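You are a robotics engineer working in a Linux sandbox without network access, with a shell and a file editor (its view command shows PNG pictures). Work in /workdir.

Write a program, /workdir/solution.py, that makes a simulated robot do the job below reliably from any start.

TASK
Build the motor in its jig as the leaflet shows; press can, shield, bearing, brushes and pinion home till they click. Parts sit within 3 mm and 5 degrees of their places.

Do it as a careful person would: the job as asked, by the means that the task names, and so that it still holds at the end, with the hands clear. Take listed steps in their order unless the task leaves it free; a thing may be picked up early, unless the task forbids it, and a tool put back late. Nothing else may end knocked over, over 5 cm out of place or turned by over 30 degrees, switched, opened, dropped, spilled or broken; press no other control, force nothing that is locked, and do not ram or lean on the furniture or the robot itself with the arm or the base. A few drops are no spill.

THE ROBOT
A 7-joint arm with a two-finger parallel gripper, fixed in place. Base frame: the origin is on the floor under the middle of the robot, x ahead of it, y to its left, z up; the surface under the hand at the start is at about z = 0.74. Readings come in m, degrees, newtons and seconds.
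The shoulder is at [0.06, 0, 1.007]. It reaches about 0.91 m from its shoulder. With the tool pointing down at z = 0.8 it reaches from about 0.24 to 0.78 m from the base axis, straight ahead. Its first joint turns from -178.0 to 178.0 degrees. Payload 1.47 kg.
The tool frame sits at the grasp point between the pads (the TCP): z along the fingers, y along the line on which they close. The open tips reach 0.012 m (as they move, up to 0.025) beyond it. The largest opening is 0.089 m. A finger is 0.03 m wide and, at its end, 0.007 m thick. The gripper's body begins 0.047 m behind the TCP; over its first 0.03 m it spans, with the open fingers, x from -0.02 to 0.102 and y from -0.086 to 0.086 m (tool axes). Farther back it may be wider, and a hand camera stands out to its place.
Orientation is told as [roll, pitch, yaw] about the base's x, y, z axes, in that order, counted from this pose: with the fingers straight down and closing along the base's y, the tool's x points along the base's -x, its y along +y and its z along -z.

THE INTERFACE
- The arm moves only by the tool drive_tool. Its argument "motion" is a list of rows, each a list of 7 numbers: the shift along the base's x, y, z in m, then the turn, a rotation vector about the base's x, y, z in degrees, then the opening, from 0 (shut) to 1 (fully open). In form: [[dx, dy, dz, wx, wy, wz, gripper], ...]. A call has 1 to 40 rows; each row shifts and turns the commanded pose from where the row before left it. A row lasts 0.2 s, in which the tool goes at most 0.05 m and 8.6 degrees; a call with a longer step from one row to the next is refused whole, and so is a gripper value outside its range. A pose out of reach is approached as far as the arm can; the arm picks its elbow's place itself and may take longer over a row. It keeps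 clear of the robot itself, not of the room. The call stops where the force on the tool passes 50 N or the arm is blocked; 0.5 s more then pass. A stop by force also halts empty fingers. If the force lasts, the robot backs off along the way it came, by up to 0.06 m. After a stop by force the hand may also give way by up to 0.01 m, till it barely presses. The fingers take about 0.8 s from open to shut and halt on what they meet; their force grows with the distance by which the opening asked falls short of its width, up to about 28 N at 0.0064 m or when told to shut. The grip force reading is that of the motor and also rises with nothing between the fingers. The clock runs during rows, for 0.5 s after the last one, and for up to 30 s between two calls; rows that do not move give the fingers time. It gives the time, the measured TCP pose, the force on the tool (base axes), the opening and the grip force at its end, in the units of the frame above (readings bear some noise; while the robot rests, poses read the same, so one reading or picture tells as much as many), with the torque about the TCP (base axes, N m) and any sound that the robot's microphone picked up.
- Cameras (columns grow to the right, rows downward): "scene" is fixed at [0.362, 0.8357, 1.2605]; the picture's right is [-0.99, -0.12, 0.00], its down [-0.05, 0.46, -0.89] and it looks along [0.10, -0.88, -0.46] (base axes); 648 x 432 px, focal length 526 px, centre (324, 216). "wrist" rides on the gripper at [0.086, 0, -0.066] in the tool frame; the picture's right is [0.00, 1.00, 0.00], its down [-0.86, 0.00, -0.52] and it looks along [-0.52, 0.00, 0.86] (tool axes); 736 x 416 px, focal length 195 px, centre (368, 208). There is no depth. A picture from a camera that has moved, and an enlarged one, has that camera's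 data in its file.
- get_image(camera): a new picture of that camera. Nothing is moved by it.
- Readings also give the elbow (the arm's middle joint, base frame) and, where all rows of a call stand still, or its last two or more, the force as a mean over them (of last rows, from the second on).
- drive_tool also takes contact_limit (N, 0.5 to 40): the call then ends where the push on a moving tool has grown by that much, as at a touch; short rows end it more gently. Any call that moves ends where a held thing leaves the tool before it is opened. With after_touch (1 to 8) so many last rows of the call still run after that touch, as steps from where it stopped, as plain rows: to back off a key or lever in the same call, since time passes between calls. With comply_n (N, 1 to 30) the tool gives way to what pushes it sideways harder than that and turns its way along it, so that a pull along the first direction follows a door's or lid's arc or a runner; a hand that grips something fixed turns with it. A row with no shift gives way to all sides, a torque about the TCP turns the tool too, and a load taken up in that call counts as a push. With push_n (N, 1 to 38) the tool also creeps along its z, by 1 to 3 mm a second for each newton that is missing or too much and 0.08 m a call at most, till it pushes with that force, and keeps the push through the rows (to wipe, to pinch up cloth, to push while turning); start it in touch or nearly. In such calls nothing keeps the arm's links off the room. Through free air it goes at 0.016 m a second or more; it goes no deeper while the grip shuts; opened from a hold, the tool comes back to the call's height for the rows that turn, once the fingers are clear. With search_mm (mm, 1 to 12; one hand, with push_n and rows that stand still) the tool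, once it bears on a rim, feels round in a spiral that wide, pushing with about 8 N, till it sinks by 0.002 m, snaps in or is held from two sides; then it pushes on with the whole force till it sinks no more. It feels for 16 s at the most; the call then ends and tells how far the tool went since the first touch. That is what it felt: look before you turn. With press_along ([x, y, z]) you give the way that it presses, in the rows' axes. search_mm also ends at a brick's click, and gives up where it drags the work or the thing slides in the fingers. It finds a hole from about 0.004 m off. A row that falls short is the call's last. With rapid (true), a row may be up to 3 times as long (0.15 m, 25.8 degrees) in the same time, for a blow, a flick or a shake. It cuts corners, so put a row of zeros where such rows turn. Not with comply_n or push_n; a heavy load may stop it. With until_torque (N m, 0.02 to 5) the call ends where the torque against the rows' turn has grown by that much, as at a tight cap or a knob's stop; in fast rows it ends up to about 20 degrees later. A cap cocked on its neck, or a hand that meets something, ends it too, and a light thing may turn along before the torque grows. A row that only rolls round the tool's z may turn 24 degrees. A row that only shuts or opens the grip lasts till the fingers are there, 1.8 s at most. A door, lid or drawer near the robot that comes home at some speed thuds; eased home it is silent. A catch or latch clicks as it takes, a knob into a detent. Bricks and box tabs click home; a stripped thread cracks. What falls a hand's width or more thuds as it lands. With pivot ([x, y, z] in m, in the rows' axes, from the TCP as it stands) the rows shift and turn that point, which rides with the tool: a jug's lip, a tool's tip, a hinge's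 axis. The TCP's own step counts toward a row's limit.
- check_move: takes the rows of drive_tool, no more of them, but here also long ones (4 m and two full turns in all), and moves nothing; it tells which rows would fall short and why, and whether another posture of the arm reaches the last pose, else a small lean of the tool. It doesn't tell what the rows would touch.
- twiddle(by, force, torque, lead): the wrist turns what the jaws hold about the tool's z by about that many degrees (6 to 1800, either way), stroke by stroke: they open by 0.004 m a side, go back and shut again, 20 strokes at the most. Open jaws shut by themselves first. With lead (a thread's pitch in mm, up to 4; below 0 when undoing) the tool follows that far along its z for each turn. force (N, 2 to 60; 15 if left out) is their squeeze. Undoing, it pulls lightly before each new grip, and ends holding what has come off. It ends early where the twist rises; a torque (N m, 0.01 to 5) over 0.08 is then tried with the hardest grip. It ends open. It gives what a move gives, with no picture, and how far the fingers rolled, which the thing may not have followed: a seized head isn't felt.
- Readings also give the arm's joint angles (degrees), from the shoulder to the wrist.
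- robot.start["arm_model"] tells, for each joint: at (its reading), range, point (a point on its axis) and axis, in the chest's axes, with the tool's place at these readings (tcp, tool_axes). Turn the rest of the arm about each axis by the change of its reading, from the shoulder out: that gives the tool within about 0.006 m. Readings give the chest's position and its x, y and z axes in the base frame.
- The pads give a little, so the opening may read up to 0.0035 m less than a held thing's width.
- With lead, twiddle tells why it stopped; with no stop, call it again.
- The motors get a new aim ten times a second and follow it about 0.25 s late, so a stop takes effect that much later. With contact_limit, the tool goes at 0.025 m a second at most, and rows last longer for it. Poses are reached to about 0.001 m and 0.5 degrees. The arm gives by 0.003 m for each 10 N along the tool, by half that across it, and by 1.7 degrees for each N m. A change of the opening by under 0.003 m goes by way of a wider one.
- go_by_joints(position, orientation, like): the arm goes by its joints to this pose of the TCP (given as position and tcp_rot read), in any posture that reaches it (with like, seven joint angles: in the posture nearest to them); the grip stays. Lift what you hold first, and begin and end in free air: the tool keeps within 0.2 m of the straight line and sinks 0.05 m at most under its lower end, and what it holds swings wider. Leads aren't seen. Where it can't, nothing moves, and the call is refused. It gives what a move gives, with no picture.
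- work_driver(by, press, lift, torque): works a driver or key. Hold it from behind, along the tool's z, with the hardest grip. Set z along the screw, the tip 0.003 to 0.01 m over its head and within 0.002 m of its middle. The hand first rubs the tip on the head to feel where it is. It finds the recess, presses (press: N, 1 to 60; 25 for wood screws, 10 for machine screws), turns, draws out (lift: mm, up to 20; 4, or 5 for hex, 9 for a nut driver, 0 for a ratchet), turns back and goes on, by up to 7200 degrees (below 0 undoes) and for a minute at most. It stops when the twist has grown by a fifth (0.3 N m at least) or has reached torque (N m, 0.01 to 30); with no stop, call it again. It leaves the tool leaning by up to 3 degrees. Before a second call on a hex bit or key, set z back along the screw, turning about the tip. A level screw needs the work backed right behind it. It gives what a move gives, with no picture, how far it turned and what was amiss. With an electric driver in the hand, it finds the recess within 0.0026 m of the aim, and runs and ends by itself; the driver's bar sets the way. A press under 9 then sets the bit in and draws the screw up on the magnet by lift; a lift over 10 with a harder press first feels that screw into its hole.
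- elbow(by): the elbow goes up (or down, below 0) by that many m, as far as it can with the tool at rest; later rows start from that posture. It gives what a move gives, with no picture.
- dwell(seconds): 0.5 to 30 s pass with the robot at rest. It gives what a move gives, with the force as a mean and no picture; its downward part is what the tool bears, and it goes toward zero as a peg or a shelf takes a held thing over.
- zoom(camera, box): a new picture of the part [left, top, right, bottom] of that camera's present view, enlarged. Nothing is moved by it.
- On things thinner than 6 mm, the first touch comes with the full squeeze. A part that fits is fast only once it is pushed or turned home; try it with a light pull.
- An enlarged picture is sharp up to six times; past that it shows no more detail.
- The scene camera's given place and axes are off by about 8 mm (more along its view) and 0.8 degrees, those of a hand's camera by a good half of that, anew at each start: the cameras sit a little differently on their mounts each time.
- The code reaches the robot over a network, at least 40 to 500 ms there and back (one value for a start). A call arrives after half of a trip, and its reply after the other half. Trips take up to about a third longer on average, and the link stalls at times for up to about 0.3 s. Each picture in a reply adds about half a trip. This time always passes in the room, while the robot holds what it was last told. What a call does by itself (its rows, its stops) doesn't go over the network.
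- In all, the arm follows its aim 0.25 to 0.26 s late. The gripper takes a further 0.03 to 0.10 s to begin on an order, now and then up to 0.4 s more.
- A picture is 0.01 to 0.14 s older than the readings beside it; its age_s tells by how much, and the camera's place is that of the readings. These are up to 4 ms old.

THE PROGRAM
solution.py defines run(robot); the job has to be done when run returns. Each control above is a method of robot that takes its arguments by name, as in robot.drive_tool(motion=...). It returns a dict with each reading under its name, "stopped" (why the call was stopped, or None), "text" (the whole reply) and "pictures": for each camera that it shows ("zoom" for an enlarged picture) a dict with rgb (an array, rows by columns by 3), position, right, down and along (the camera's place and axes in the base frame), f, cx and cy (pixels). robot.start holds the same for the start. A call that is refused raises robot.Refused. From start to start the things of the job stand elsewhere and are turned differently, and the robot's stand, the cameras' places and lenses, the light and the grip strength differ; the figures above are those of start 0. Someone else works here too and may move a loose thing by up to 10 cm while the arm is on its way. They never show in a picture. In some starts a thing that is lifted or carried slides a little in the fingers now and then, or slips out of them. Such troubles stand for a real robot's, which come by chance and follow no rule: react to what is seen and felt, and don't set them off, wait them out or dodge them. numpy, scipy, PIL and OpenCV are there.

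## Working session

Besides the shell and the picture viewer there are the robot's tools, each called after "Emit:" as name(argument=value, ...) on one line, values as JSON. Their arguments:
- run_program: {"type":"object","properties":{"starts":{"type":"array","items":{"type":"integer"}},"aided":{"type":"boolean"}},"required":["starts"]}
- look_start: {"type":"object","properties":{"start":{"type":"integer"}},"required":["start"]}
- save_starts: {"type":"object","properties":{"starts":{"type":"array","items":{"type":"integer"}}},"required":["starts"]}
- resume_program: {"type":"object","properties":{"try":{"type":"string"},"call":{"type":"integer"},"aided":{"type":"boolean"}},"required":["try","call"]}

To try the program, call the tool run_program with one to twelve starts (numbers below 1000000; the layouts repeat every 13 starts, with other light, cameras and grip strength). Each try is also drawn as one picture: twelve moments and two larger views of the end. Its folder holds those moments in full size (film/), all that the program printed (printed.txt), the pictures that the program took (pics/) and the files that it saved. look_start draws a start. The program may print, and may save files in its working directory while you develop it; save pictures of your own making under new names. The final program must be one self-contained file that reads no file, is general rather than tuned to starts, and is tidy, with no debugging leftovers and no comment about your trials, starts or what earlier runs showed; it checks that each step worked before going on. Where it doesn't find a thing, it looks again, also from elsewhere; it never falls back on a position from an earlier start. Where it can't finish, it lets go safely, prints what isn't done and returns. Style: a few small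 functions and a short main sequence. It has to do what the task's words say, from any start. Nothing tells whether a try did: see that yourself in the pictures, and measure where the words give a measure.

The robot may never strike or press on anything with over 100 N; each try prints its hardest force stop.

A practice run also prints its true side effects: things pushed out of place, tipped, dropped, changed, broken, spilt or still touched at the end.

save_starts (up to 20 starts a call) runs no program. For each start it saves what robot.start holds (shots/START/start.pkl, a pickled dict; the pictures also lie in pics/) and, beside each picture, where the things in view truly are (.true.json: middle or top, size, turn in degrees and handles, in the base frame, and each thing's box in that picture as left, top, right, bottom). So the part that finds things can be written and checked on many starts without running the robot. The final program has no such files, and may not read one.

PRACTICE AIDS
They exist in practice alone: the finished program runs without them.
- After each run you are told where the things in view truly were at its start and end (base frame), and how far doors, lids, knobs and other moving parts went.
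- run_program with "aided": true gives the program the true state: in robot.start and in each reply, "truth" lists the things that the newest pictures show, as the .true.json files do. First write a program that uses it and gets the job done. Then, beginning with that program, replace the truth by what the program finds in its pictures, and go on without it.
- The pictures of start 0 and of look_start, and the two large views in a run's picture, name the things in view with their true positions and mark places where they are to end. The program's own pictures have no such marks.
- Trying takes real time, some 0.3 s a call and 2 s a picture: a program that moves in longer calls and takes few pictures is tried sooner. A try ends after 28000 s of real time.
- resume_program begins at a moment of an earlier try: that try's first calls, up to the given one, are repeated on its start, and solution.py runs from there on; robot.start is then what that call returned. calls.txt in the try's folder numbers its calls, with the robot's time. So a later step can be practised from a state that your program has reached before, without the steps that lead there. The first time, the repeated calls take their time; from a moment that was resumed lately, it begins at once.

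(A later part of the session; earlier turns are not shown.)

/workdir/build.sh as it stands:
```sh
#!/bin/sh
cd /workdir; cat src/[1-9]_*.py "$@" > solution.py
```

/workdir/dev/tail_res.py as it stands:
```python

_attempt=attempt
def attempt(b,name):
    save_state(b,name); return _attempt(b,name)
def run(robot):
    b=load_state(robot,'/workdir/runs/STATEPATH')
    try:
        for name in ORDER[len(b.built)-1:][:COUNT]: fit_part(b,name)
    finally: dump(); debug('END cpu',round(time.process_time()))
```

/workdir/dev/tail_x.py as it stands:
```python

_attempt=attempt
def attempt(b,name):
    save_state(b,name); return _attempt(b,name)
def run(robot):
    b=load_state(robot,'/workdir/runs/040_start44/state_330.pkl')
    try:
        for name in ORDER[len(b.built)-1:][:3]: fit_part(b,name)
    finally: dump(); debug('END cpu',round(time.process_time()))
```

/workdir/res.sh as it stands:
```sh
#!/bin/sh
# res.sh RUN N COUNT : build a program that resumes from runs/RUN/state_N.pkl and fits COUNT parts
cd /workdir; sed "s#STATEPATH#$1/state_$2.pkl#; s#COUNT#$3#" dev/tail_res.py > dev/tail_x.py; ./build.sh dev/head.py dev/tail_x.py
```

Emit:
resume_program(try="040_start51", call=372)

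```text
start 51: the program crashed; ended at 2147 s after 618 calls; force stops 0; side effects: none; picture: runs/042_start51/film.png
truly, at the start (base frame, m): brush end cap middle [0.462, 0.334, 0.76], turned -98.0 degrees; wound armature middle [0.652, 0.25, 0.759], turned 93.0 degrees; brass spacer middle [0.669, 0.089, 0.745], turned -69.0 degrees; motor can middle [0.712, 0.387, 0.77], turned 140.0 degrees; front shield middle [0.71, 0.165, 0.749], turned -116.0 degrees; front bearing middle [0.277, 0.131, 0.745], turned -58.0 degrees; brush cartridge middle [0.505, 0.063, 0.747], turned -20.0 degrees; brush cartridge middle [0.48, -0.013, 0.747], turned 0.0 degrees; motor pinion middle [0.549, 0.089, 0.748], turned 24.0 degrees
truly, at the end (base frame, m): brush end cap middle [0.557, 0.192, 0.796], turned 57.0 degrees; wound armature middle [0.598, 0.17, 0.776], turned 28.0 degrees; brass spacer middle [0.661, 0.138, 0.745], turned -99.0 degrees; motor can middle [0.619, 0.153, 0.771], turned -143.0 degrees; front shield middle [0.482, 0.221, 0.758], turned 44.0 degrees; front bearing middle [0.277, 0.131, 0.745], turned -58.0 degrees; brush cartridge middle [0.54, 0.286, 0.747], turned -180.0 degrees; brush cartridge middle [0.54, 0.119, 0.747], turned 3.0 degrees; motor pinion middle [0.549, 0.089, 0.748], turned 24.0 degrees; armature stand middle [0.54, 0.435, 0.756], turned -90.0 degrees; leaflet middle [0.887, 0.237, 0.873], turned -88.0 degrees
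the shield does not go in
the shield slipped out of the fingers
a move was stopped in row 9: the held thing left the tool; the commanded pose is now the measured one
the shield does not go in
the shield cannot be made out in the fingers
the shield cannot be made out in the fingers
the shield does not go in
the shield could not be pressed home
the shield is no longer where it was
the shield is no longer where it was
the shield is no longer where it was
Traceback (most recent call last):
  File "solution.py", line 1528, in run
    for name in ORDER[len(b.built)-1:][:3]: fit_part(b,name)
                                            ~~~~~~~~^^^^^^^^
  File "solution.py", line 1457, in fit_part
    raise Trouble(f"the {name} could not be fitted")
<run_path>.Trouble: the shield could not be fitted
```

```bash
cd /workdir; d=$(ls -d runs/* | tail -1); echo $d; cat $d/printed.txt; grep -v "  id\|  tilts" $d/log.txt; ./res.sh 040_start44 330 3
```

```text
runs/042_start51
the shield does not go in
the shield slipped out of the fingers
a move was stopped in row 9: the held thing left the tool; the commanded pose is now the measured one
the shield does not go in
the shield cannot be made out in the fingers
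the shield cannot be made out in the fingers
the shield does not go in
the shield could not be pressed home
the shield is no longer where it was
the shield is no longer where it was
the shield is no longer where it was
Traceback (most recent call last):
  File "solution.py", line 1528, in run
    for name in ORDER[len(b.built)-1:][:3]: fit_part(b,name)
                                            ~~~~~~~~^^^^^^^^
  File "solution.py", line 1457, in fit_part
    raise Trouble(f"the {name} could not be fitted")
<run_path>.Trouble: the shield could not be fitted
STATE shield 372 t 688.1 cpu 1
confirm shield 0.76 [-0.49 -0.5   0.17 -0.03 -0.07  0.28]
study shield 148 0 20.1
confirm shield 0.76 [-0.07  0.05  0.11 -0.02 -0.05  0.02]
confirm shield 0.77 [-0.29  0.35  0.    0.01 -0.   -0.04]
grip shield 56.9 tilt 0 [-0.29 -0.21  1.12  0.17 -0.08  0.13]
sight shield 0.72 [ 0.04 -0.08 -0.79  0.13 -0.23 -0.01] 0.72 [ 0.05 -0.08 -0.79  0.13 -0.25 -0.01]
hover [ 0.02  0.12 -0.    0.41  0.1  -0.1 ]
   step [ 0.02  0.12 50.  ] [-0.08 -0.01 -0.99]
   [400] STOP stopped in row 14: the force on the tool changed by as much as was asked; the commanded pose now lies on the row's line, as far along as the tool got
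   step [-0.08 -0.18 39.5 ] [ 0.6 -0.1  1. ]
   step [-0.08 -0.18 39.5 ] [ 0.01 -0.32  0.15]
   step [ 0.02 -0.28 39.3 ] [-0.65 -0.56  1.74]
   step [ 0.02 -0.38 39.2 ] [ 0.22 -0.72  1.82]
   step [ 0.32 -0.38 39.1 ] [ 0.3  -0.83  3.9 ]
   step [-0.18 -0.48 39.1 ] [-0.17 -0.74  3.55]
   step [-0.48 -0.48 39.  ] [ 0.3  -0.59  4.9 ]
   step [ 0.12 -0.38 39.  ] [-0.2  -0.86  5.02]
   step [ 0.12 -0.28 39.  ] [-0.1  -0.66  6.36]
push 6 False [ 0.12 -0.28 39.    0.41 -0.2  -0.09] [-0.1  -0.66  6.36]
push 6 True [-0.98 -0.68 39.    0.51 -0.2  -0.49] [ 0.15 -0.1   5.36]
   step [-0.98 -0.68 39.  ] [ 0.15 -0.1   5.36]
   [411] STOP stopped in row 3: the force on the tool changed by as much as was asked; the commanded pose now lies on the row's line, as far along as the tool got
   step [-1.08 -1.48 39.1 ] [0.  0.6 1. ]
   step [-0.78 -1.78 39.2 ] [0.21 0.65 2.21]
   step [-0.88 -1.98 39.2 ] [0.35 1.32 2.52]
   step [-1.18 -1.28 39.  ] [0.19 1.04 3.89]
   step [-0.78 -1.18 39.  ] [-0.22  0.55  3.89]
   step [-0.48 -1.28 39.2 ] [0.06 0.51 5.38]
   step [-0.48 -1.28 39.2 ] [-0.23  0.01  5.1 ]
   step [-0.48 -1.28 39.2 ] [-0.01  0.07  6.68]
push 6 False [-0.48 -1.28 39.2   0.41 -0.1   0.01] [-0.01  0.07  6.68]
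push 6 True [ 0.02 -1.58 39.    0.41  0.01  0.71] [0.25 0.05 5.34]
   step [ 0.02 -1.58 39.  ] [0.25 0.05 5.34]
   [421] STOP stopped in row 4: the force on the tool changed by as much as was asked; the commanded pose now lies on the row's line, as far along as the tool got
   step [ 0.22 -1.88 39.  ] [0.1 0.3 1.8]
   step [-1.18 -1.88 39.2 ] [0.1  0.51 1.6 ]
   step [-1.28 -1.88 39.2 ] [-0.6   0.38  2.68]
   step [-0.48 -1.28 39.  ] [-0.21 -0.02  3.87]
   step [-0.48 -1.18 39.  ] [-0.31 -0.28  4.04]
   step [ 0.12 -0.68 38.9 ] [0.14 0.39 5.07]
   step [ 0.12 -0.78 38.9 ] [0.17 0.15 5.43]
   step [ 0.42 -1.08 38.8 ] [-0.07  0.74  6.68]
push 6 False [ 0.42 -1.08 38.8   0.31 -0.1  -0.49] [-0.07  0.74  6.68]
sight shield 0.73 [ 0.4  -0.05 -0.32  0.03 -1.61  0.03] 0.73 [ 0.65 -0.05 -0.14  0.02 -1.85  0.05]
hover [ 0.5   0.25  0.    0.04 -0.01  0.04]
   step [ 0.5   0.25 50.  ] [ 0.19  0.09 -0.23]
   [435] STOP stopped in row 11: the force on the tool changed by as much as was asked; the commanded pose now lies on the row's line, as far along as the tool got
   step [ 0.5   0.15 42.9 ] [ 0.  -1.1  0. ]
   step [ 0.6   1.05 42.6 ] [-0.34 -1.12  1.75]
   step [ 0.7   0.85 42.5 ] [ 0.2  -0.85  2.36]
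   step [ 0.6   0.15 42.2 ] [-0.21 -0.67  3.99]
   step [ 0.7   0.15 42.2 ] [ 0.16 -0.71  3.9 ]
   step [ 1.    0.15 42.2 ] [-0.05 -1.14  5.36]
   step [ 1.    0.15 42.1 ] [-0.16 -1.03  5.18]
   step [ 1.    0.25 42.1 ] [-0.06 -0.97  6.51]
push 6 False [ 1.    0.25 42.1  -0.26 -0.41  0.05] [-0.06 -0.97  6.51]
push 6 True [-0.1   0.05 42.3  -0.06 -0.01 -1.36] [ 0.27 -0.38  5.37]
   step [-0.1   0.05 42.3 ] [ 0.27 -0.38  5.37]
   [445] STOP stopped in row 3: the force on the tool changed by as much as was asked; the commanded pose now lies on the row's line, as far along as the tool got
   step [-0.5   0.05 42.3 ] [-0.6  0.3  0.9]
   step [-0.4   0.05 42.4 ] [0.12 0.31 0.24]
   step [-0.5  -0.05 42.3 ] [ 0.42 -0.16  1.75]
   step [-0.3  -0.05 42.2 ] [-0.19 -0.4   4.27]
   step [-0.3  -0.05 42.2 ] [0.1  0.01 3.72]
   step [ 0.   -0.05 42.2 ] [ 0.19 -0.47  5.57]
   step [-0.1  -0.05 42.1 ] [-0.09 -0.33  5.12]
   step [-0.1  -0.05 42.1 ] [ 0.01 -0.48  6.95]
push 6 False [-0.1  -0.05 42.1  -0.16 -0.11 -0.56] [ 0.01 -0.48  6.95]
push 6 True [ 1.1  -0.25 42.1  -0.06 -0.21  0.64] [ 0.26 -0.08  5.34]
   step [ 1.1  -0.25 42.1 ] [ 0.26 -0.08  5.34]
   [455] STOP stopped in row 3: the force on the tool changed by as much as was asked; the commanded pose now lies on the row's line, as far along as the tool got
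   step [ 0.3  -0.45 42.3 ] [0.7 0.2 1.7]
   step [ 0.4  -0.35 42.4 ] [ 0.06 -0.18  0.63]
   step [ 0.2  -0.45 42.3 ] [0.25 0.51 2.25]
   step [ 0.4  -0.35 42.3 ] [-0.03  0.17  4.02]
   step [ 0.4  -0.45 42.3 ] [0.12 0.11 3.95]
   step [ 0.1  -0.35 42.2 ] [-0.01  0.03  5.54]
   step [ 1.   -0.75 42.3 ] [-0.06  0.35  5.22]
   step [ 1.1  -0.55 42.3 ] [0.04 0.19 6.48]
push 6 False [ 1.1  -0.55 42.3  -0.06 -0.31 -0.46] [0.04 0.19 6.48]
sight shield 0.7 [ 0.34  0.16 -3.59 -0.12 -2.08  0.05] 0.7 [ 0.45  0.16 -3.53 -0.12 -2.25  0.05]
hover [-0.04  0.39 -0.45 -0.17  0.21  0.09]
   step [-0.04  0.39 49.55] [ 0.09  0.06 -0.62]
   [467] STOP stopped in row 14: the force on the tool changed by as much as was asked; the commanded pose now lies on the row's line, as far along as the tool got
   step [ 0.16  0.19 38.95] [-0.3 -0.4 -0.3]
   step [ 0.06  0.19 38.95] [-0.08  0.18  0.08]
   step [ 0.06  0.19 38.95] [-0.04 -0.44  2.11]
   step [ 0.06  0.19 38.95] [ 0.06 -0.03  2.94]
   step [ 0.46  0.19 38.85] [0.33 0.04 4.28]
   step [ 0.16  0.19 38.85] [ 0.5  -0.17  5.34]
   step [ 1.16 -0.01 38.85] [-0.09 -0.24  4.98]
   step [ 1.36 -0.01 38.85] [-0.21 -0.43  6.73]
push 6 False [ 1.36 -0.01 38.85 -0.07 -0.19  0.08] [-0.21 -0.43  6.73]
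push 6 True [ 0.16  0.19 38.65  0.03  0.11 -1.42] [ 0.27 -0.14  5.29]
   step [ 0.16  0.19 38.65] [ 0.27 -0.14  5.29]
   [477] STOP stopped in row 4: the force on the tool changed by as much as was asked; the commanded pose now lies on the row's line, as far along as the tool got
   step [ 0.66 -0.11 38.75] [-0.6  0.1  0.6]
   step [-0.04 -0.01 38.75] [-0.22 -0.03  2.21]
   step [-0.14 -0.01 38.75] [-0.2   0.    2.62]
   step [ 0.26 -0.01 38.75] [-0.19 -0.15  4.19]
   step [ 0.86 -0.21 38.85] [ 0.05 -0.16  4.7 ]
   step [ 0.86 -0.21 38.85] [-0.07 -0.2   4.84]
   step [ 0.96 -0.21 38.85] [-0.22 -0.44  6.61]
push 6 False [ 0.96 -0.21 38.85  0.02 -0.19 -1.02] [-0.22 -0.44  6.61]
push 6 True [-0.74  0.09 38.95  0.13 -0.09 -0.13] [ 0.29 -0.13  5.31]
   step [-0.74  0.09 38.95] [ 0.29 -0.13  5.31]
   [486] STOP stopped in row 3: the force on the tool changed by as much as was asked; the commanded pose now lies on the row's line, as far along as the tool got
   step [-1.04  0.09 39.05] [-0.3 -0.8  0.2]
   step [-0.94  0.19 39.05] [-0.15 -0.56  0.91]
   step [-0.84  0.19 39.05] [-0.14 -0.26  1.92]
   step [-0.54  0.19 38.95] [-0.11 -0.37  3.75]
   step [-1.04  0.09 38.95] [ 0.25 -0.69  3.84]
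   step [-0.34  0.19 38.95] [ 0.29 -0.82  4.91]
   step [-0.54  0.09 38.95] [ 0.07 -0.78  5.26]
   step [-0.24  0.19 38.85] [ 0.03 -0.66  6.09]
push 6 False [-0.24  0.19 38.85  0.02 -0.19 -0.92] [ 0.03 -0.66  6.09]
TROUBLE the shield does not go in [542.  199.9 929.4]
   [497] STOP stopped in row 9: the force on the tool changed by as much as was asked; the commanded pose now lies on the row's line, as far along as the tool got
STATE shield 499 t 989.8 cpu 6
confirm shield 0.76 [-0.42 -0.18  0.24 -0.05 -0.08  0.26]
study shield 148 0 22.1
confirm shield 0.77 [-0.12  0.1   0.19 -0.03 -0.06  0.02]
confirm shield 0.77 [-0.4  -0.19 -0.11  0.02  0.02 -0.02]
grip shield 56.8 tilt 0 [ 0.3  -0.15 -0.23  0.07 -0.06  0.21]
   [515] STOP stopped in row 9: the held thing left the tool; the commanded pose is now the measured one
TROUBLE a move was stopped in row 9: the held thing left the tool; the commanded pose is now the measured one [691.1 173.5 858.2]
STATE shield 517 t 1027.5 cpu 10
confirm shield 0.76 [-0.54  0.11  0.21 -0.04 -0.07  0.46]
study shield 148 0 21.6
confirm shield 0.77 [-0.1   0.07  0.15 -0.02 -0.06  0.03]
confirm shield 0.77 [-0.29  0.03 -0.04  0.01  0.   -0.01]
grip shield 56.6 tilt 0 [ 0.07 -0.11 -0.03 -0.01 -0.    0.34]
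sight shield 0.69 [ 0.01  0.1  -0.49 -0.07 -0.16 -0.03] 0.69 [-0.01  0.1  -0.51 -0.07 -0.15 -0.03]
hover [ 0.18 -0.44 -0.36  0.21 -0.02 -0.33]
   step [ 0.18 -0.44 49.64] [ 0.46  0.37 -1.07]
   [537] STOP stopped in row 14: the force on the tool changed by as much as was asked; the commanded pose now lies on the row's line, as far along as the tool got
   step [ 0.28  0.06 39.24] [0.5 0.  1.3]
   step [ 0.38  0.26 39.44] [0.08 0.19 0.49]
   step [ 0.38  0.46 39.24] [-0.12  0.38  1.75]
   step [-0.02  0.36 39.14] [-0.15  0.38  3.77]
   step [ 0.08  0.36 39.14] [-0.07  0.42  3.71]
   step [ 0.78  0.36 39.04] [0.05 0.14 5.19]
   step [ 0.58  0.26 39.04] [-0.31  0.15  5.1 ]
   step [ 0.58  0.26 39.04] [ 0.11 -0.02  6.69]
push 6 False [ 0.58  0.26 39.04 -0.18 -0.42 -0.33] [ 0.11 -0.02  6.69]
push 6 True [ 0.98  0.56 38.74 -0.19 -0.22 -1.33] [ 0.19 -0.2   5.26]
   step [ 0.98  0.56 38.74] [ 0.19 -0.2   5.26]
   [547] STOP stopped in row 4: the force on the tool changed by as much as was asked; the commanded pose now lies on the row's line, as far along as the tool got
   step [ 0.28  0.36 38.84] [-0.2  1.3  1. ]
   step [-0.42  0.96 38.74] [ 0.22 -0.65  2.45]
   step [-0.02  0.96 38.74] [-0.16 -0.68  3.76]
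   step [-0.02  0.96 38.64] [ 0.09 -0.64  3.84]
   step [-0.02  0.96 38.64] [ 0.01 -0.63  4.09]
   step [ 0.98  1.16 38.64] [-0.2  -0.37  4.91]
   step [ 1.08  1.26 38.54] [ 0.14 -0.46  6.75]
push 6 False [ 1.08  1.26 38.54 -0.29 -0.22 -1.13] [ 0.14 -0.46  6.75]
push 6 True [ 0.58  1.56 38.54 -0.18 -0.42 -0.03] [-0.06 -0.48  5.35]
   step [ 0.58  1.56 38.54] [-0.06 -0.48  5.35]
   [556] STOP stopped in row 4: the force on the tool changed by as much as was asked; the commanded pose now lies on the row's line, as far along as the tool got
   step [-0.32  1.16 38.34] [0.7 0.2 1.2]
   step [-0.12  0.66 38.44] [0.09 0.09 1.54]
   step [-0.12  0.66 38.44] [-0.47  0.37  2.24]
   step [ 0.28  0.66 38.44] [-0.14 -0.01  3.65]
   step [-0.32  0.56 38.34] [0.29 0.31 4.03]
   step [ 0.38  0.66 38.34] [-0.06 -0.14  4.99]
   step [ 0.48  0.56 38.14] [ 0.   -0.16  6.24]
push 6 False [ 0.48  0.56 38.14 -0.09 -0.32 -0.73] [ 0.   -0.16  6.24]
sight shield 0.73 [ 0.47 -0.17  0.18 -0.08 -3.48 -0.06] 0.73 [ 0.5  -0.18  0.18 -0.09 -3.63 -0.07]
hover [ 0.09 -0.58  0.23  0.13 -0.09 -0.31]
   step [ 0.09 -0.58 50.23] [ 0.13  0.14 -1.02]
   [569] STOP stopped in row 15: the force on the tool changed by as much as was asked; the commanded pose now lies on the row's line, as far along as the tool got
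   step [ 0.69  0.32 39.13] [-0.1  0.4  0.1]
   step [ 0.59  0.32 39.13] [-0.37  0.24  0.01]
   step [ 0.19  0.22 39.13] [0.22 0.03 1.82]
   step [ 0.39  0.32 39.03] [-0.52  0.19  4.04]
   step [ 0.39  0.32 39.03] [-0.21 -0.14  4.11]
   step [ 0.99  0.32 38.93] [-0.06  0.12  5.23]
   step [ 0.99  0.42 38.93] [-0.14 -0.59  6.43]
push 6 False [ 0.99  0.42 38.93  0.13 -0.39 -0.31] [-0.14 -0.59  6.43]
push 6 True [ 0.69  0.32 38.93  0.23 -0.49 -1.01] [ 0.2  -0.13  5.32]
   step [ 0.69  0.32 38.93] [ 0.2  -0.13  5.32]
   [578] STOP stopped in row 4: the force on the tool changed by as much as was asked; the commanded pose now lies on the row's line, as far along as the tool got
   step [ 0.09  0.12 38.93] [-0.7  0.   1.1]
   step [-0.31  0.12 38.93] [ 0.6  -0.01  1.98]
   step [-0.41  0.12 38.93] [ 0.27 -0.06  2.58]
   step [-0.01  0.22 38.83] [-0.19 -0.35  3.86]
   step [-0.01  0.22 38.83] [-0.08 -0.25  3.68]
   step [ 0.79  0.22 38.93] [ 0.14 -0.21  4.85]
   step [ 0.79  0.22 38.93] [ 0.03 -0.04  5.25]
   step [ 0.89  0.22 38.83] [-0.22 -0.49  6.7 ]
push 6 False [ 0.89  0.22 38.83  0.23 -0.29 -0.11] [-0.22 -0.49  6.7 ]
push 6 True [-0.41  0.42 38.63  0.23 -0.3  -2.01] [0.11 0.01 5.33]
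   step [-0.41  0.42 38.63] [0.11 0.01 5.33]
   [588] STOP stopped in row 4: the force on the tool changed by as much as was asked; the commanded pose now lies on the row's line, as far along as the tool got
   step [ 0.09  0.32 38.43] [1.1 0.2 1.9]
   step [-1.21  0.02 38.43] [0.08 0.31 0.39]
   step [-0.61  0.22 38.53] [ 0.05 -0.23  2.07]
   step [-0.61  0.22 38.43] [-0.02  0.15  2.43]
   step [-0.21  0.32 38.43] [-0.16 -0.12  4.02]
   step [-0.21  0.32 38.43] [-0.08 -0.22  3.86]
   step [-0.41  0.32 38.33] [-0.12 -0.1   5.41]
   step [ 0.99  0.62 38.13] [ 0.31 -0.45  6.61]
push 6 False [ 0.99  0.62 38.13  0.33 -0.5  -0.92] [ 0.31 -0.45  6.61]
sight shield 0.71 [ 0.55 -0.07 -0.09  0.08 -4.02 -0.05] 0.71 [ 0.53 -0.07 -0.12  0.09 -4.1  -0.05]
hover [ 0.41  0.21  0.24 -0.21 -0.02  0.07]
   step [ 0.41  0.21 50.24] [ 0.32  0.08 -0.36]
   [601] STOP stopped in row 13: the force on the tool changed by as much as was asked; the commanded pose now lies on the row's line, as far along as the tool got
   step [-0.09  0.61 38.74] [-0.1  0.9  0.5]
   step [-0.09  0.61 38.74] [ 0.05 -0.08 -0.12]
   step [ 0.01  0.61 38.74] [-0.18 -0.34  2.23]
   step [ 0.31  0.71 38.64] [ 0.06 -0.59  3.78]
   step [ 0.31  0.71 38.64] [-0.29 -0.39  4.15]
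   step [ 1.11  0.81 38.74] [-0.33 -0.45  5.4 ]
   step [ 1.01  0.81 38.74] [-0.04 -0.22  5.18]
   step [ 1.11  0.81 38.64] [-0.05 -0.28  6.94]
push 6 False [ 1.11  0.81 38.64 -0.11 -0.32  0.06] [-0.05 -0.28  6.94]
push 6 True [ 0.21  1.01 38.44  0.18 -0.02 -2.18] [ 0.01 -0.32  5.32]
   step [ 0.21  1.01 38.44] [ 0.01 -0.32  5.32]
   [611] STOP stopped in row 3: the force on the tool changed by as much as was asked; the commanded pose now lies on the row's line, as far along as the tool got
   step [-0.09  0.61 38.54] [ 0.1 -0.4  2.1]
   step [-0.29  0.61 38.44] [ 0.03 -0.17  2.04]
   step [-0.29  0.61 38.44] [0.13 0.06 2.09]
   step [ 0.11  0.71 38.44] [ 0.1  -0.27  4.15]
   step [ 0.01  0.71 38.44] [ 0.25 -0.27  3.86]
   step [ 0.61  1.01 38.34] [ 0.1  -0.46  5.18]
   step [ 0.61  1.01 38.34] [ 0.18 -0.29  4.7 ]
   step [ 0.71  1.01 38.34] [0.14 0.27 6.43]
push 6 False [ 0.71  1.01 38.34  0.28 -0.22 -1.39] [0.14 0.27 6.43]
< truncated lines 253-308 >
...alse [ 0.43  1.04 37.21  0.29 -0.27 -0.88] [-0.49 -0.13  6.77]
sight shield 0.29 [ 0.07  0.3   4.26 -0.11 -0.65  0.05] 0.37 [ 0.66  0.36  2.85 -0.12 -4.51  0.  ]
hover [-0.6   0.27  0.07  0.08 -0.12  0.16]
   step [-0.6   0.27 50.07] [-0.09  0.22 -0.52]
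   [689] STOP stopped in row 10: the force on the tool changed by as much as was asked; the commanded pose now lies on the row's line, as far along as the tool got
   step [ 0.1   0.77 42.87] [-0.6  0.2  0.4]
   step [-0.8   0.37 42.57] [-0.1   0.28 -0.2 ]
   step [-0.3   0.67 42.57] [-0.25  0.6   1.6 ]
   step [-0.4   0.57 42.47] [-0.09  0.79  2.47]
   step [-0.2   1.07 42.17] [0.   0.85 3.19]
   step [-0.2   1.07 42.07] [-0.46  0.78  3.71]
   step [ 0.1   1.07 41.87] [-0.48  0.79  3.6 ]
   step [-0.3   1.27 41.77] [-0.33  0.92  5.45]
   step [-0.3   1.27 41.77] [-0.36  0.72  5.45]
   step [ 0.6   1.47 41.77] [-0.47  0.3   6.87]
push 6 False [ 0.6   1.47 41.77  0.18 -0.32  0.06] [-0.47  0.3   6.87]
push 6 True [-0.    1.17 41.37  0.38 -0.22  0.36] [-0.43  0.75  5.33]
   step [-0.    1.17 41.37] [-0.43  0.75  5.33]
   [701] STOP stopped in row 4: the force on the tool changed by as much as was asked; the commanded pose now lies on the row's line, as far along as the tool got
   step [-0.7   0.47 41.37] [-0.1  0.2  0.4]
   step [-0.4   0.37 41.57] [-0.06  0.52  1.82]
   step [-0.6   0.27 41.47] [-0.08  0.69  2.32]
   step [-0.3   0.57 41.37] [-0.44  0.58  4.12]
   step [-0.3   0.57 41.37] [-0.29  0.83  3.89]
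   step [-0.    0.87 41.17] [-1.14  0.78  5.69]
   step [-0.    0.97 41.17] [-1.02  0.32  5.74]
   step [ 0.1   1.17 41.07] [-1.56  0.1   7.38]
push 6 False [ 0.1   1.17 41.07  0.18 -0.32 -0.14] [-1.56  0.1   7.38]
push 6 True [ 0.1   1.97 40.87  0.48 -0.32  0.06] [-1.07  1.16  5.41]
   step [ 0.1   1.97 40.87] [-1.07  1.16  5.41]
   [711] STOP stopped in row 4: the force on the tool changed by as much as was asked; the commanded pose now lies on the row's line, as far along as the tool got
   step [-0.1   0.67 41.17] [-0.2  0.8  1.1]
   step [-0.    0.17 41.27] [-1.36  0.72  1.82]
   step [-0.    0.27 41.17] [-1.1   0.7   2.83]
   step [ 0.1   0.47 41.17] [-1.08  0.64  4.3 ]
   step [-0.    0.47 41.17] [-0.99  0.57  3.74]
   step [ 0.1   0.57 41.07] [-1.76  0.58  5.63]
   step [ 0.4   0.97 41.07] [-2.58  0.38  7.12]
push 6 False [ 0.4   0.97 41.07  0.28 -0.22 -0.04] [-2.58  0.38  7.12]
sight shield 0.28 [ 0.06 -0.01 -5.27 -0.05  0.14 -0.03] 0.26 [ 0.53 -0.08 -0.01 -0.05 -3.8  -0.03]
TROUBLE the shield cannot be made out in the fingers [540.1 198.7 921.3]
   [722] STOP stopped in row 12: the force on the tool changed by as much as was asked; the commanded pose now lies on the row's line, as far along as the tool got
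STATE shield 724 t 1527.7 cpu 18
confirm shield 0.76 [ 1.81  1.95  0.13 -0.01 -0.03 -0.45]
study shield 148 0 20.7
confirm shield 0.76 [-0.06  0.04  0.08 -0.   -0.01  0.  ]
confirm shield 0.76 [-0.28  0.21  0.    0.    0.02 -0.02]
grip shield 56.9 tilt 0 [ 0.33  0.42 -0.1   0.03  0.18 -0.  ]
sight shield 0.69 [-0.08 -0.13 -0.45  0.   -0.47  0.08] 0.7 [-0.36 -0.21 -0.67 -0.04 -0.28  0.02]
hover [-0.26 -0.33 -0.14 -0.2   0.04  0.22]
   step [-0.26 -0.33 49.86] [-0.03 -0.33 -0.61]
   [745] STOP stopped in row 14: the force on the tool changed by as much as was asked; the commanded pose now lies on the row's line, as far along as the tool got
   step [ 0.14  0.07 39.66] [-0.8 -0.4  0.9]
   step [ 0.24  0.07 39.66] [-0.05 -0.27  0.6 ]
   step [-0.26 -0.03 39.66] [ 0.18 -0.14  2.01]
   step [-0.36 -0.03 39.56] [-0.09 -0.25  2.57]
   step [ 0.14  0.17 39.56] [ 0.4  -0.29  3.62]
   step [-0.06  0.17 39.46] [ 0.12 -0.33  5.42]
   step [-0.06  0.17 39.46] [ 0.37 -0.04  4.74]
   step [-0.16  0.17 39.26] [-0.08 -0.3   5.87]
   step [ 0.24  0.47 39.06] [-1.51 -0.63  6.87]
push 6 False [ 0.24  0.47 39.06 -0.22 -0.28  0.22] [-1.51 -0.63  6.87]
push 6 True [-0.46 -0.03 37.86  0.07 -0.2   0.82] [-0.26 -0.02  5.32]
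   step [-0.46 -0.03 37.86] [-0.26 -0.02  5.32]
   [756] STOP stopped in row 4: the force on the tool changed by as much as was asked; the commanded pose now lies on the row's line, as far along as the tool got
   step [ 0.44 -0.23 37.96] [-0.3  0.7  1.9]
   step [ 0.34 -0.53 38.16] [-0.2   0.92  2.48]
   step [ 0.24 -0.53 38.06] [-0.23  0.8   2.67]
   step [ 0.44 -0.23 37.86] [-0.43  1.14  3.8 ]
   step [ 0.54 -0.23 37.86] [-0.17  0.59  3.94]
   step [ 0.14 -0.13 37.76] [0.28 0.45 5.06]
   step [ 0.14 -0.13 37.76] [-0.16  0.65  5.25]
   step [ 0.94  0.37 37.76] [-0.06  0.26  6.3 ]
push 6 False [ 0.94  0.37 37.76 -0.39 -0.43 -0.08] [-0.06  0.26  6.3 ]
push 6 True [ 0.74  0.47 37.36 -0.1  -0.35 -0.18] [-0.5   0.59  5.45]
   step [ 0.74  0.47 37.36] [-0.5   0.59  5.45]
   [766] STOP stopped in row 4: the force on the tool changed by as much as was asked; the commanded pose now lies on the row's line, as far along as the tool got
   step [ 0.04 -0.03 37.26] [-0.9 -0.1  0.5]
   step [ 0.24  0.07 37.36] [0.05 0.46 0.17]
   step [-0.56 -0.13 37.36] [0.35 0.25 2.11]
   step [-0.06  0.07 37.16] [-0.07  0.7   3.76]
   step [-0.06  0.07 37.06] [-0.02  0.77  4.  ]
   step [ 0.34  0.37 37.06] [-0.67 -0.69  5.56]
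   step [ 0.34  0.37 37.06] [-0.34 -0.06  5.36]
   step [ 0.14  0.47 36.96] [-0.59  0.15  7.13]
push 6 False [ 0.14  0.47 36.96 -0.17 -0.47 -0.18] [-0.59  0.15  7.13]
sight shield 0.26 [-0.04 -0.   -0.37 -0.04  0.03  0.02] 0.26 [-0.55 -0.14 -0.68 -0.19  0.62 -0.01]
TROUBLE the shield cannot be made out in the fingers [539.3 200.  924.5]
   [778] STOP stopped in row 13: the force on the tool changed by as much as was asked; the commanded pose now lies on the row's line, as far along as the tool got
STATE shield 780 t 1662.5 cpu 21
confirm shield 0.77 [-1.63 -0.53  0.12 -0.01 -0.02  0.49]
study shield 148 0 21.8
confirm shield 0.77 [-0.06  0.04  0.08 -0.01 -0.01 -0.01]
confirm shield 0.77 [-0.04  0.01  0.04  0.01  0.01 -0.02]
grip shield 56.7 tilt 0 [-0.29  0.45 -0.05 -0.32 -0.06 -0.26]
sight shield 0.69 [-0.11 -0.19 -0.72 -0.   -0.93  0.03] 0.7 [-0.68 -0.36 -1.2  -0.15 -0.55 -0.03]
hover [ 0.08  0.03  0.24  0.2   0.02 -0.17]
   step [ 0.08  0.03 50.24] [ 0.27  0.24 -0.58]
   [805] STOP stopped in row 14: the force on the tool changed by as much as was asked; the commanded pose now lies on the row's line, as far along as the tool got
   step [ 0.88  0.03 39.94] [0.1 0.  0.4]
   step [ 0.88  0.13 39.94] [-0.01 -0.34  0.83]
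   step [ 0.98  0.03 39.74] [ 0.23 -0.32  2.02]
   step [ 0.88 -0.07 39.64] [ 0.32 -1.01  2.57]
   step [ 0.58 -0.17 39.64] [ 0.42 -0.66  3.44]
   step [ 1.08 -0.07 39.54] [ 0.13 -1.05  3.64]
   step [ 1.08  0.03 39.54] [ 0.29 -0.41  5.26]
   step [ 1.08  0.03 39.54] [ 0.43 -0.8   4.94]
   step [ 1.78  0.53 39.34] [ 0.61 -0.45  6.19]
push 6 False [ 1.78  0.53 39.34  0.3  -0.37 -0.17] [ 0.61 -0.45  6.19]
push 6 True [ 1.28  0.93 39.34  0.25 -0.17  0.73] [ 0.39 -0.23  5.36]
   step [ 1.28  0.93 39.34] [ 0.39 -0.23  5.36]
   [816] STOP stopped in row 3: the force on the tool changed by as much as was asked; the commanded pose now lies on the row's line, as far along as the tool got
   step [ 1.28  0.83 39.34] [1.1 0.1 1.4]
   step [ 0.48  1.13 39.64] [ 0.63 -0.7   1.56]
   step [ 0.98  1.03 39.44] [ 1.04 -0.45  3.66]
   step [ 0.98  1.03 39.44] [ 1.11 -0.87  3.67]
   step [ 1.58  1.23 39.34] [ 0.54 -0.56  4.83]
   step [ 1.58  1.23 39.24] [ 0.51 -0.63  5.2 ]
   step [ 1.68  1.33 39.24] [ 0.52 -0.74  6.5 ]
push 6 False [ 1.68  1.33 39.24  0.22 -0.08 -0.17] [ 0.52 -0.74  6.5 ]
push 6 True [ 2.18  1.33 38.74  0.71  0.05  0.73] [ 0.45 -0.35  5.3 ]
   step [ 2.18  1.33 38.74] [ 0.45 -0.35  5.3 ]
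   [825] STOP stopped in row 3: the force on the tool changed by as much as was asked; the commanded pose now lies on the row's line, as far along as the tool got
   step [ 2.08  0.93 38.84] [0.3 0.1 1.3]
   step [ 2.38  0.53 38.94] [-0.28  0.43  0.79]
   step [ 1.48  0.63 38.84] [-0.51  0.09  2.22]
   step [ 1.98  0.53 38.74] [-0.37  0.71  3.87]
   step [ 1.98  0.53 38.74] [-0.22  0.75  3.82]
   step [ 2.88  1.03 38.84] [-0.25  0.59  5.32]
   step [ 2.88  1.03 38.84] [-0.3   0.45  4.9 ]
   step [ 2.98  1.23 38.84] [-0.31  0.58  6.4 ]
push 6 False [ 2.98  1.23 38.84  0.63 -0.07 -0.07] [-0.31  0.58  6.4 ]
sight shield 0.46 [ 0.45 -0.02 -0.45  0.66 -2.93  0.06] 0.72 [ 0.24 -0.01 -0.29  1.01 -5.18 -0.06]
hover [-0.48 -0.37  0.06  0.23  0.17 -0.08]
   step [-0.48 -0.37 50.06] [-0.08 -0.08 -0.6 ]
   [840] STOP stopped in row 15: the force on the tool changed by as much as was asked; the commanded pose now lies on the row's line, as far along as the tool got
   step [-0.78 -0.07 39.16] [-0.9  0.2  0.2]
   step [-0.58 -0.07 39.16] [0.07 0.   0.19]
   step [-0.58 -0.07 39.06] [-0.17 -0.04  1.84]
   step [-0.58 -0.07 39.06] [-0.13  0.    2.69]
   step [-0.18 -0.27 38.96] [-0.2  -0.04  3.82]
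   step [-0.28 -0.27 38.96] [-0.19 -0.17  3.65]
   step [-0.48 -0.27 38.86] [ 0.2  -0.6   5.19]
   step [ 0.22 -0.07 38.86] [-0.05 -0.31  5.63]
   step [ 0.32  0.13 38.86] [ 0.27 -0.29  6.83]
push 6 False [ 0.32  0.13 38.86  0.26 -0.34 -0.06] [ 0.27 -0.29  6.83]
push 6 True [ 1.62  0.43 38.06  0.52 -0.17 -0.59] [0.21 0.25 5.41]
   step [ 1.62  0.43 38.06] [0.21 0.25 5.41]
   [851] STOP stopped in row 5: the force on the tool changed by as much as was asked; the commanded pose now lies on the row's line, as far along as the tool got
   step [ 0.92  0.33 38.26] [ 0.  -0.2  0.5]
   step [ 1.32 -0.87 38.36] [-0.08  0.79  2.02]
   step [ 1.32 -0.87 38.26] [-0.17  0.49  2.59]
   step [ 0.42 -0.27 37.86] [-0.05  1.01  3.47]
   step [ 0.72 -0.57 37.86] [-0.55  1.12  3.91]
   step [ 1.42 -0.27 37.96] [0.45 0.75 4.96]
   step [ 1.52 -0.67 37.86] [-0.28  1.19  6.82]
push 6 False [ 1.52 -0.67 37.86  0.35 -0.32 -0.57] [-0.28  1.19  6.82]
push 6 True [ 1.72 -0.57 37.86  0.52 -0.17 -0.59] [-0.64  1.06  5.37]
   step [ 1.72 -0.57 37.86] [-0.64  1.06  5.37]
   [860] STOP stopped in row 5: the force on the tool changed by as much as was asked; the commanded pose now lies on the row's line, as far along as the tool got
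   step [ 1.82 -0.97 37.66] [-1.   0.9  1.3]
   step [ 1.72 -0.87 37.86] [-0.56  0.72  2.17]
   step [ 1.62 -0.87 37.76] [-0.07  0.78  2.34]
   step [ 0.72 -0.47 37.86] [-0.24  1.01  4.02]
   step [ 0.82 -0.57 37.86] [-0.32  0.87  3.52]
   step [ 1.22 -0.57 37.66] [-0.88  1.5   5.35]
   step [ 1.22 -0.67 37.66] [-1.09  1.71  5.61]
   step [ 1.22 -0.27 37.66] [-0.68  0.5   6.95]
push 6 False [ 1.22 -0.27 37.66  0.31 -0.54 -0.56] [-0.68  0.5   6.95]
sight shield 0.26 [ 0.05 -0.14  3.58  0.09 -0.18  0.09] 0.36 [ 0.63 -0.05  2.28  1.16 -4.12  0.16]
hover [ 0.24 -0.84  0.25  0.34 -0.3   0.06]
   step [ 0.24 -0.84 50.25] [ 0.1   0.23 -0.77]
   [875] STOP stopped in row 12: the force on the tool changed by as much as was asked; the commanded pose now lies on the row's line, as far along as the tool got
   step [ 0.84  0.06 40.25] [-0.1  0.1  0.3]
   step [ 0.84  0.06 40.35] [-0.33  0.13  0.27]
   step [ 0.94  0.16 40.25] [-0.09 -0.17  1.92]
   step [ 0.14 -0.04 40.25] [ 1.05 -0.25  2.84]
   step [ 0.44 -0.04 40.15] [ 0.38 -0.07  4.33]
   step [ 0.44 -0.04 40.15] [0.2  0.03 3.84]
   step [ 1.04  0.46 40.15] [-0.21 -0.01  5.34]
   step [ 1.04  0.56 40.15] [-0.17 -0.36  6.85]
push 6 False [ 1.04  0.56 40.15  0.39 -0.49  0.06] [-0.17 -0.36  6.85]
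push 6 True [ 0.34 -0.04 40.05  0.65 -0.32 -0.69] [-0.19  0.26  5.37]
   step [ 0.34 -0.04 40.05] [-0.19  0.26  5.37]
   [885] STOP stopped in row 4: the force on the tool changed by as much as was asked; the commanded pose now lies on the row's line, as far along as the tool got
   step [-0.06 -0.64 39.85] [-0.3  0.9  2. ]
   step [ 0.24 -1.04 39.95] [-0.16  0.68  1.32]
   step [ 0.24 -1.04 39.85] [-0.35  0.67  2.57]
   step [ 0.44 -0.64 39.75] [-0.48  0.92  4.09]
   step [ 0.44 -0.64 39.75] [-0.24  1.01  3.63]
   step [ 0.94 -0.34 40.05] [-0.29  0.88  5.43]
   step [ 0.94 -0.44 40.05] [-0.74  0.73  5.69]
   step [ 1.04 -0.24 40.05] [0.   0.44 6.9 ]
push 6 False [ 1.04 -0.24 40.05  0.72 -0.61 -0.79] [0.   0.44 6.9 ]
push 6 True [ 1.64  0.66 39.75  0.65 -0.32 -0.49] [-0.97  0.89  5.43]
   step [ 1.64  0.66 39.75] [-0.97  0.89  5.43]
   [895] STOP stopped in row 4: the force on the tool changed by as much as was asked; the commanded pose now lies on the row's line, as far along as the tool got
   step [ 1.64 -0.54 39.75] [-0.5  0.9  1.9]
   step [ 1.74 -0.34 39.75] [-0.66  0.64  0.41]
   step [ 1.74 -0.14 39.75] [-0.31  0.7   2.13]
   step [ 1.44  0.26 39.65] [-0.69  0.73  4.14]
   step [ 1.34  0.26 39.55] [-1.15  0.56  4.1 ]
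   step [ 1.24  0.26 39.45] [-0.63  0.87  5.69]
   step [ 1.04  0.36 39.65] [-0.12  0.45  5.38]
   step [ 1.44  0.76 39.55] [-1.54  0.33  7.19]
push 6 False [ 1.44  0.76 39.55  0.48 -0.47 -0.56] [-1.54  0.33  7.19]
TROUBLE the shield does not go in [543.2 199.5 921.6]
   [906] STOP stopped in row 14: the force on the tool changed by as much as was asked; the commanded pose now lies on the row's line, as far along as the tool got
STATE shield 908 t 1967.2 cpu 25
confirm shield 0.75 [ 0.07 -1.1   0.09 -0.01 -0.01  0.04]
study shield 148 0 19.3
confirm shield 0.75 [-0.04  0.03  0.06 -0.   -0.    0.01]
confirm shield 0.77 [-0.2   0.42  0.05  0.01  0.01 -0.08]
grip shield 56.8 tilt 0 [-0.17  0.09  0.79 -0.22 -0.24 -0.03]
sight shield 0.71 [ 0.26 -0.07 -1.31 -0.01 -0.07  0.02] 0.71 [ 0.66 -0.07 -1.   -0.01 -0.35  0.04]
hover [-0.12  0.2   0.41  0.25 -0.1  -0.2 ]
   step [-0.12  0.2  50.41] [ 0.15  0.24 -0.7 ]
   step [-0.42  0.6   3.21] [-0.5 -0.5 -1. ]
push 6 False [-0.42  0.6   3.21  0.25 -0.1  -0.2 ] [-0.5 -0.5 -1. ]
tamp
   step [-0.47  0.32 57.86] [-0.01  0.18  0.04]
   step [0.33 0.52 3.26] [-0.4 -0.7  0.4]
   step [0.43 0.52 3.56] [0.19 0.11 0.01]
   step [ 0.23 -0.48  2.66] [-0.12 -0.05 -0.05]
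   step [ 0.33 -0.48  1.66] [ 0.04  0.1  -0.32]
   step [ 0.33 -0.48  1.86] [ 0.42  0.1  -0.04]
   step [ 0.23 -0.38  0.66] [ 0.18 -0.03 -0.05]
   step [ 0.23 -0.38  0.66] [-0.15  0.13  0.15]
   step [ 0.13 -0.58 -0.34] [ 0.12  0.23 -0.01]
   step [ 0.13 -0.58 -0.34] [-0.16  0.2   0.29]
   step [ 0.23 -0.48 -1.34] [ 0.06  0.02 -0.03]
   step [ 0.23 -0.48 -2.24] [ 0.03 -0.05  0.28]
   step [ 0.23 -0.48 -2.04] [-0.08  0.21  0.19]
   step [ 0.13 -0.38 -3.44] [-0.04  0.02 -0.11]
push 6 False [ 0.13 -0.38 -3.44 -0.03  0.1   0.04] [-0.04  0.02 -0.11]
TROUBLE the shield could not be pressed home [540.7 199.8 951.3]
STATE shield 953 t 2064.6 cpu 28
move aside shield [359.31 307.04 767.98] 180 90
confirm shield 0.24 [ 6.3  -0.21 -0.   -0.01 -0.   -4.62]
TROUBLE the shield is no longer where it was [481.  220.2 808.5]
STATE shield 965 t 2089.6 cpu 35
move aside shield [358.91 306.69 768.04] 180 90
confirm shield 0.28 [ 4.99 -0.37  0.01 -0.    0.01 -0.25]
TROUBLE the shield is no longer where it was [481.  219.6 809.5]
STATE shield 977 t 2119.2 cpu 42
move aside shield [357.92 293.78 768.04] 180 90
confirm shield 0.26 [ 4.57 -0.57  0.   -0.01 -0.01  1.86]
TROUBLE the shield is no longer where it was [481.5 220.  808.8]
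END cpu 46
```

Emit:
resume_program(try="040_start44", call=330)

```text
start 44: the program ran to its end; ended at 811 s after 109 calls; force stops 0; side effects: none; picture: runs/043_start44/film.png
truly, at the start (base frame, m): brush end cap middle [0.393, 0.149, 0.76], turned -163.0 degrees; wound armature middle [0.593, 0.162, 0.778], turned 87.0 degrees; brass spacer middle [0.633, -0.012, 0.745], turned -125.0 degrees; motor can middle [0.765, 0.144, 0.77], turned 72.0 degrees; front shield middle [0.679, -0.162, 0.749], turned 99.0 degrees; front bearing middle [0.502, -0.077, 0.745], turned -31.0 degrees; brush cartridge middle [0.662, 0.037, 0.747], turned 4.0 degrees; brush cartridge middle [0.418, 0.041, 0.747], turned -27.0 degrees; motor pinion middle [0.448, -0.1, 0.748], turned -23.0 degrees
truly, at the end (base frame, m): brush end cap middle [0.59, 0.15, 0.78], turned -90.0 degrees; wound armature middle [0.59, 0.15, 0.827], turned 94.0 degrees; motor can middle [0.59, 0.15, 0.824], turned -90.0 degrees; front shield middle [0.59, 0.15, 0.859], turned -178.0 degrees; front bearing middle [0.59, 0.15, 0.868], turned 77.0 degrees; brush cartridge middle [0.59, 0.118, 0.783], turned 0.0 degrees; brush cartridge middle [0.59, 0.181, 0.783], turned 180.0 degrees; motor pinion middle [0.59, 0.15, 0.886], turned 58.0 degrees; armature stand middle [0.59, 0.385, 0.756], turned -90.0 degrees; leaflet middle [0.968, 0.047, 0.873], turned -90.0 degrees
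```

```bash
cd /workdir; d=$(ls -d runs/* | tail -1); echo $d; cat $d/printed.txt; grep -v "  id\|  tilts" $d/log.txt
```

```text
runs/043_start44
STATE shield 330 t 596.9 cpu 1
confirm shield 0.77 [-0.1  -0.29 -0.02  0.02  0.01  0.17]
study shield 122 0 18.0
confirm shield 0.77 [ 0.   -0.   -0.01  0.01  0.01  0.  ]
confirm shield 0.84 [-0.51  0.34  0.12  0.02  0.01 -0.05]
grip shield 56.8 tilt 0 [-0.16 -0.29 -0.57 -0.29  0.09  0.19]
sight shield 0.71 [ 0.14 -0.17 -0.75 -0.03  0.21 -0.03] 0.71 [ 0.33 -0.12 -0.59  0.    0.08 -0.  ]
hover [ 0.24 -0.08  0.03 -0.07 -0.36  0.2 ]
   step [ 0.24 -0.08 50.03] [ 0.45  0.07 -0.82]
   step [0.34 0.02 3.43] [ 0.2 -0.3 -0.6]
push 6 False [ 0.34  0.02  3.43 -0.07 -0.36  0.2 ] [ 0.2 -0.3 -0.6]
tamp
   step [-0.5  -0.1  58.26] [ 0.23  0.04 -0.06]
   step [-0.6  -0.2   1.76] [ 0.2  0.7 -1. ]
   step [-0.6  -0.1   1.76] [ 0.14  0.31 -0.08]
   step [ 0.4  -0.6   0.96] [0.1  0.06 0.19]
   step [0.6  0.1  0.96] [-0.15 -0.62  1.79]
   step [0.6  0.1  0.96] [ 0.27 -1.13  2.47]
   [363] HEARD snap
   step [0.5  0.1  0.46] [ 0.22 -0.31  3.38]
push 6 False [ 0.5   0.1   0.46 -0.17  0.26  0.02] [ 0.22 -0.31  3.38]
STATE bearing 365 t 681.4 cpu 3
confirm bearing 0.84 [-0.76 -0.16  0.04 -0.01  0.   -0.  ]
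grip bearing 21.9 tilt 0 [ 0.01  0.33 -0.15  0.01  0.1  -0.  ]
sight bearing 0.88 [ 0.04  0.46 -0.37  0.1  -0.09 -0.  ] 0.88 [ 0.3   0.53 -0.12  0.16 -0.28 -0.  ]
hover [ 0.12  0.34  0.77  0.22 -0.17 -0.17]
   step [ 0.12  0.34 37.77] [-0.09 -0.03  0.1 ]
   [385] STOP stopped in row 34: the force on the tool changed by as much as was asked; the commanded pose now lies on the row's line, as far along as the tool got
   step [ 0.22 -0.26  4.37] [-0.1 -1.2 -0.6]
push 6 False [ 0.22 -0.26  4.37  0.13 -0.2  -0.17] [-0.1 -1.2 -0.6]
tamp
   step [-0.4  -0.   44.82] [ 0.12  0.13 -0.19]
   step [ 0.1  -0.5   3.22] [-0.5 -0.6 -0.3]
   step [ 0.2  -0.3   3.42] [-0.09 -0.32  0.04]
   step [ 0.   -0.1   2.62] [ 0.12 -0.08 -0.05]
   step [ 0.2  -0.2   1.32] [-0.22  0.07  0.18]
   step [ 0.3  -0.1   1.42] [-0.2   0.11 -0.23]
   step [ 0.4  -0.1   0.82] [-0.01 -0.12  0.45]
   step [ 0.4  -0.1   0.82] [-0.36 -0.32  1.67]
   step [ 0.2  -0.1   0.82] [0.53 0.12 2.43]
   step [ 0.2  -0.1   0.82] [0.04 0.04 2.59]
   [401] HEARD snap
   step [ 0.3  -0.1  -0.28] [-0.02 -0.08  2.93]
push 6 False [ 0.3  -0.1  -0.28 -0.07 -0.12 -0.38] [-0.02 -0.08  2.93]
STATE pinion 403 t 755.8 cpu 4
confirm pinion 0.68 [-0.94  0.11  0.03  0.    0.01  0.18]
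grip pinion 18.8 tilt 0 [ 0.44 -0.25  0.33  0.05  0.13 -0.13]
sight pinion 0.59 [-0.    0.04 -0.02 -0.13  0.34 -0.  ] 0.58 [ 1.12  0.32  0.9   0.04 -0.35 -0.09]
hover [ 0.2   0.37 -0.48 -0.06  0.05 -0.15]
   step [ 0.2   0.37 20.52] [ 0.25 -0.07 -0.13]
   [423] STOP stopped in row 12: the force on the tool changed by as much as was asked; the commanded pose now lies on the row's line, as far along as the tool got
   step [ 0.5  -0.23 12.52] [-0.4 -0.3 -0.2]
   step [ 0.6  -0.13 12.72] [-0.61  0.15 -0.19]
   step [ 0.5  -0.23 12.52] [-0.59  0.1   1.61]
   step [ 0.2  -0.43 12.12] [-0.93 -0.42  2.21]
   step [-0.3  -0.83 10.12] [-0.51  0.3   0.22]
   step [-0.1  -0.63  2.82] [ 1.1 -1.2 -0.2]
   step [-0.4  -0.43  2.82] [ 0.5  -1.25 -0.24]
   step [-0.4  -0.43  2.72] [-0.1  -1.13  0.28]
   step [-0.4  -0.33  1.62] [ 0.02 -0.67 -0.34]
   step [-0.6  -1.23  0.82] [0.2  0.61 0.66]
   step [-0.6  -1.23  0.82] [0.61 1.04 0.82]
   step [ 0.2  -1.13  0.72] [-0.94  0.26  2.64]
   step [ 0.2  -1.13  0.72] [-0.24  0.24  2.38]
   [436] HEARD snap
   step [-0.   -1.03 -0.28] [-0.79  0.3   3.09]
push 6 False [-0.   -1.03 -0.28  0.38 -0.04 -0.05] [-0.79  0.3   3.09]
END cpu 5
```

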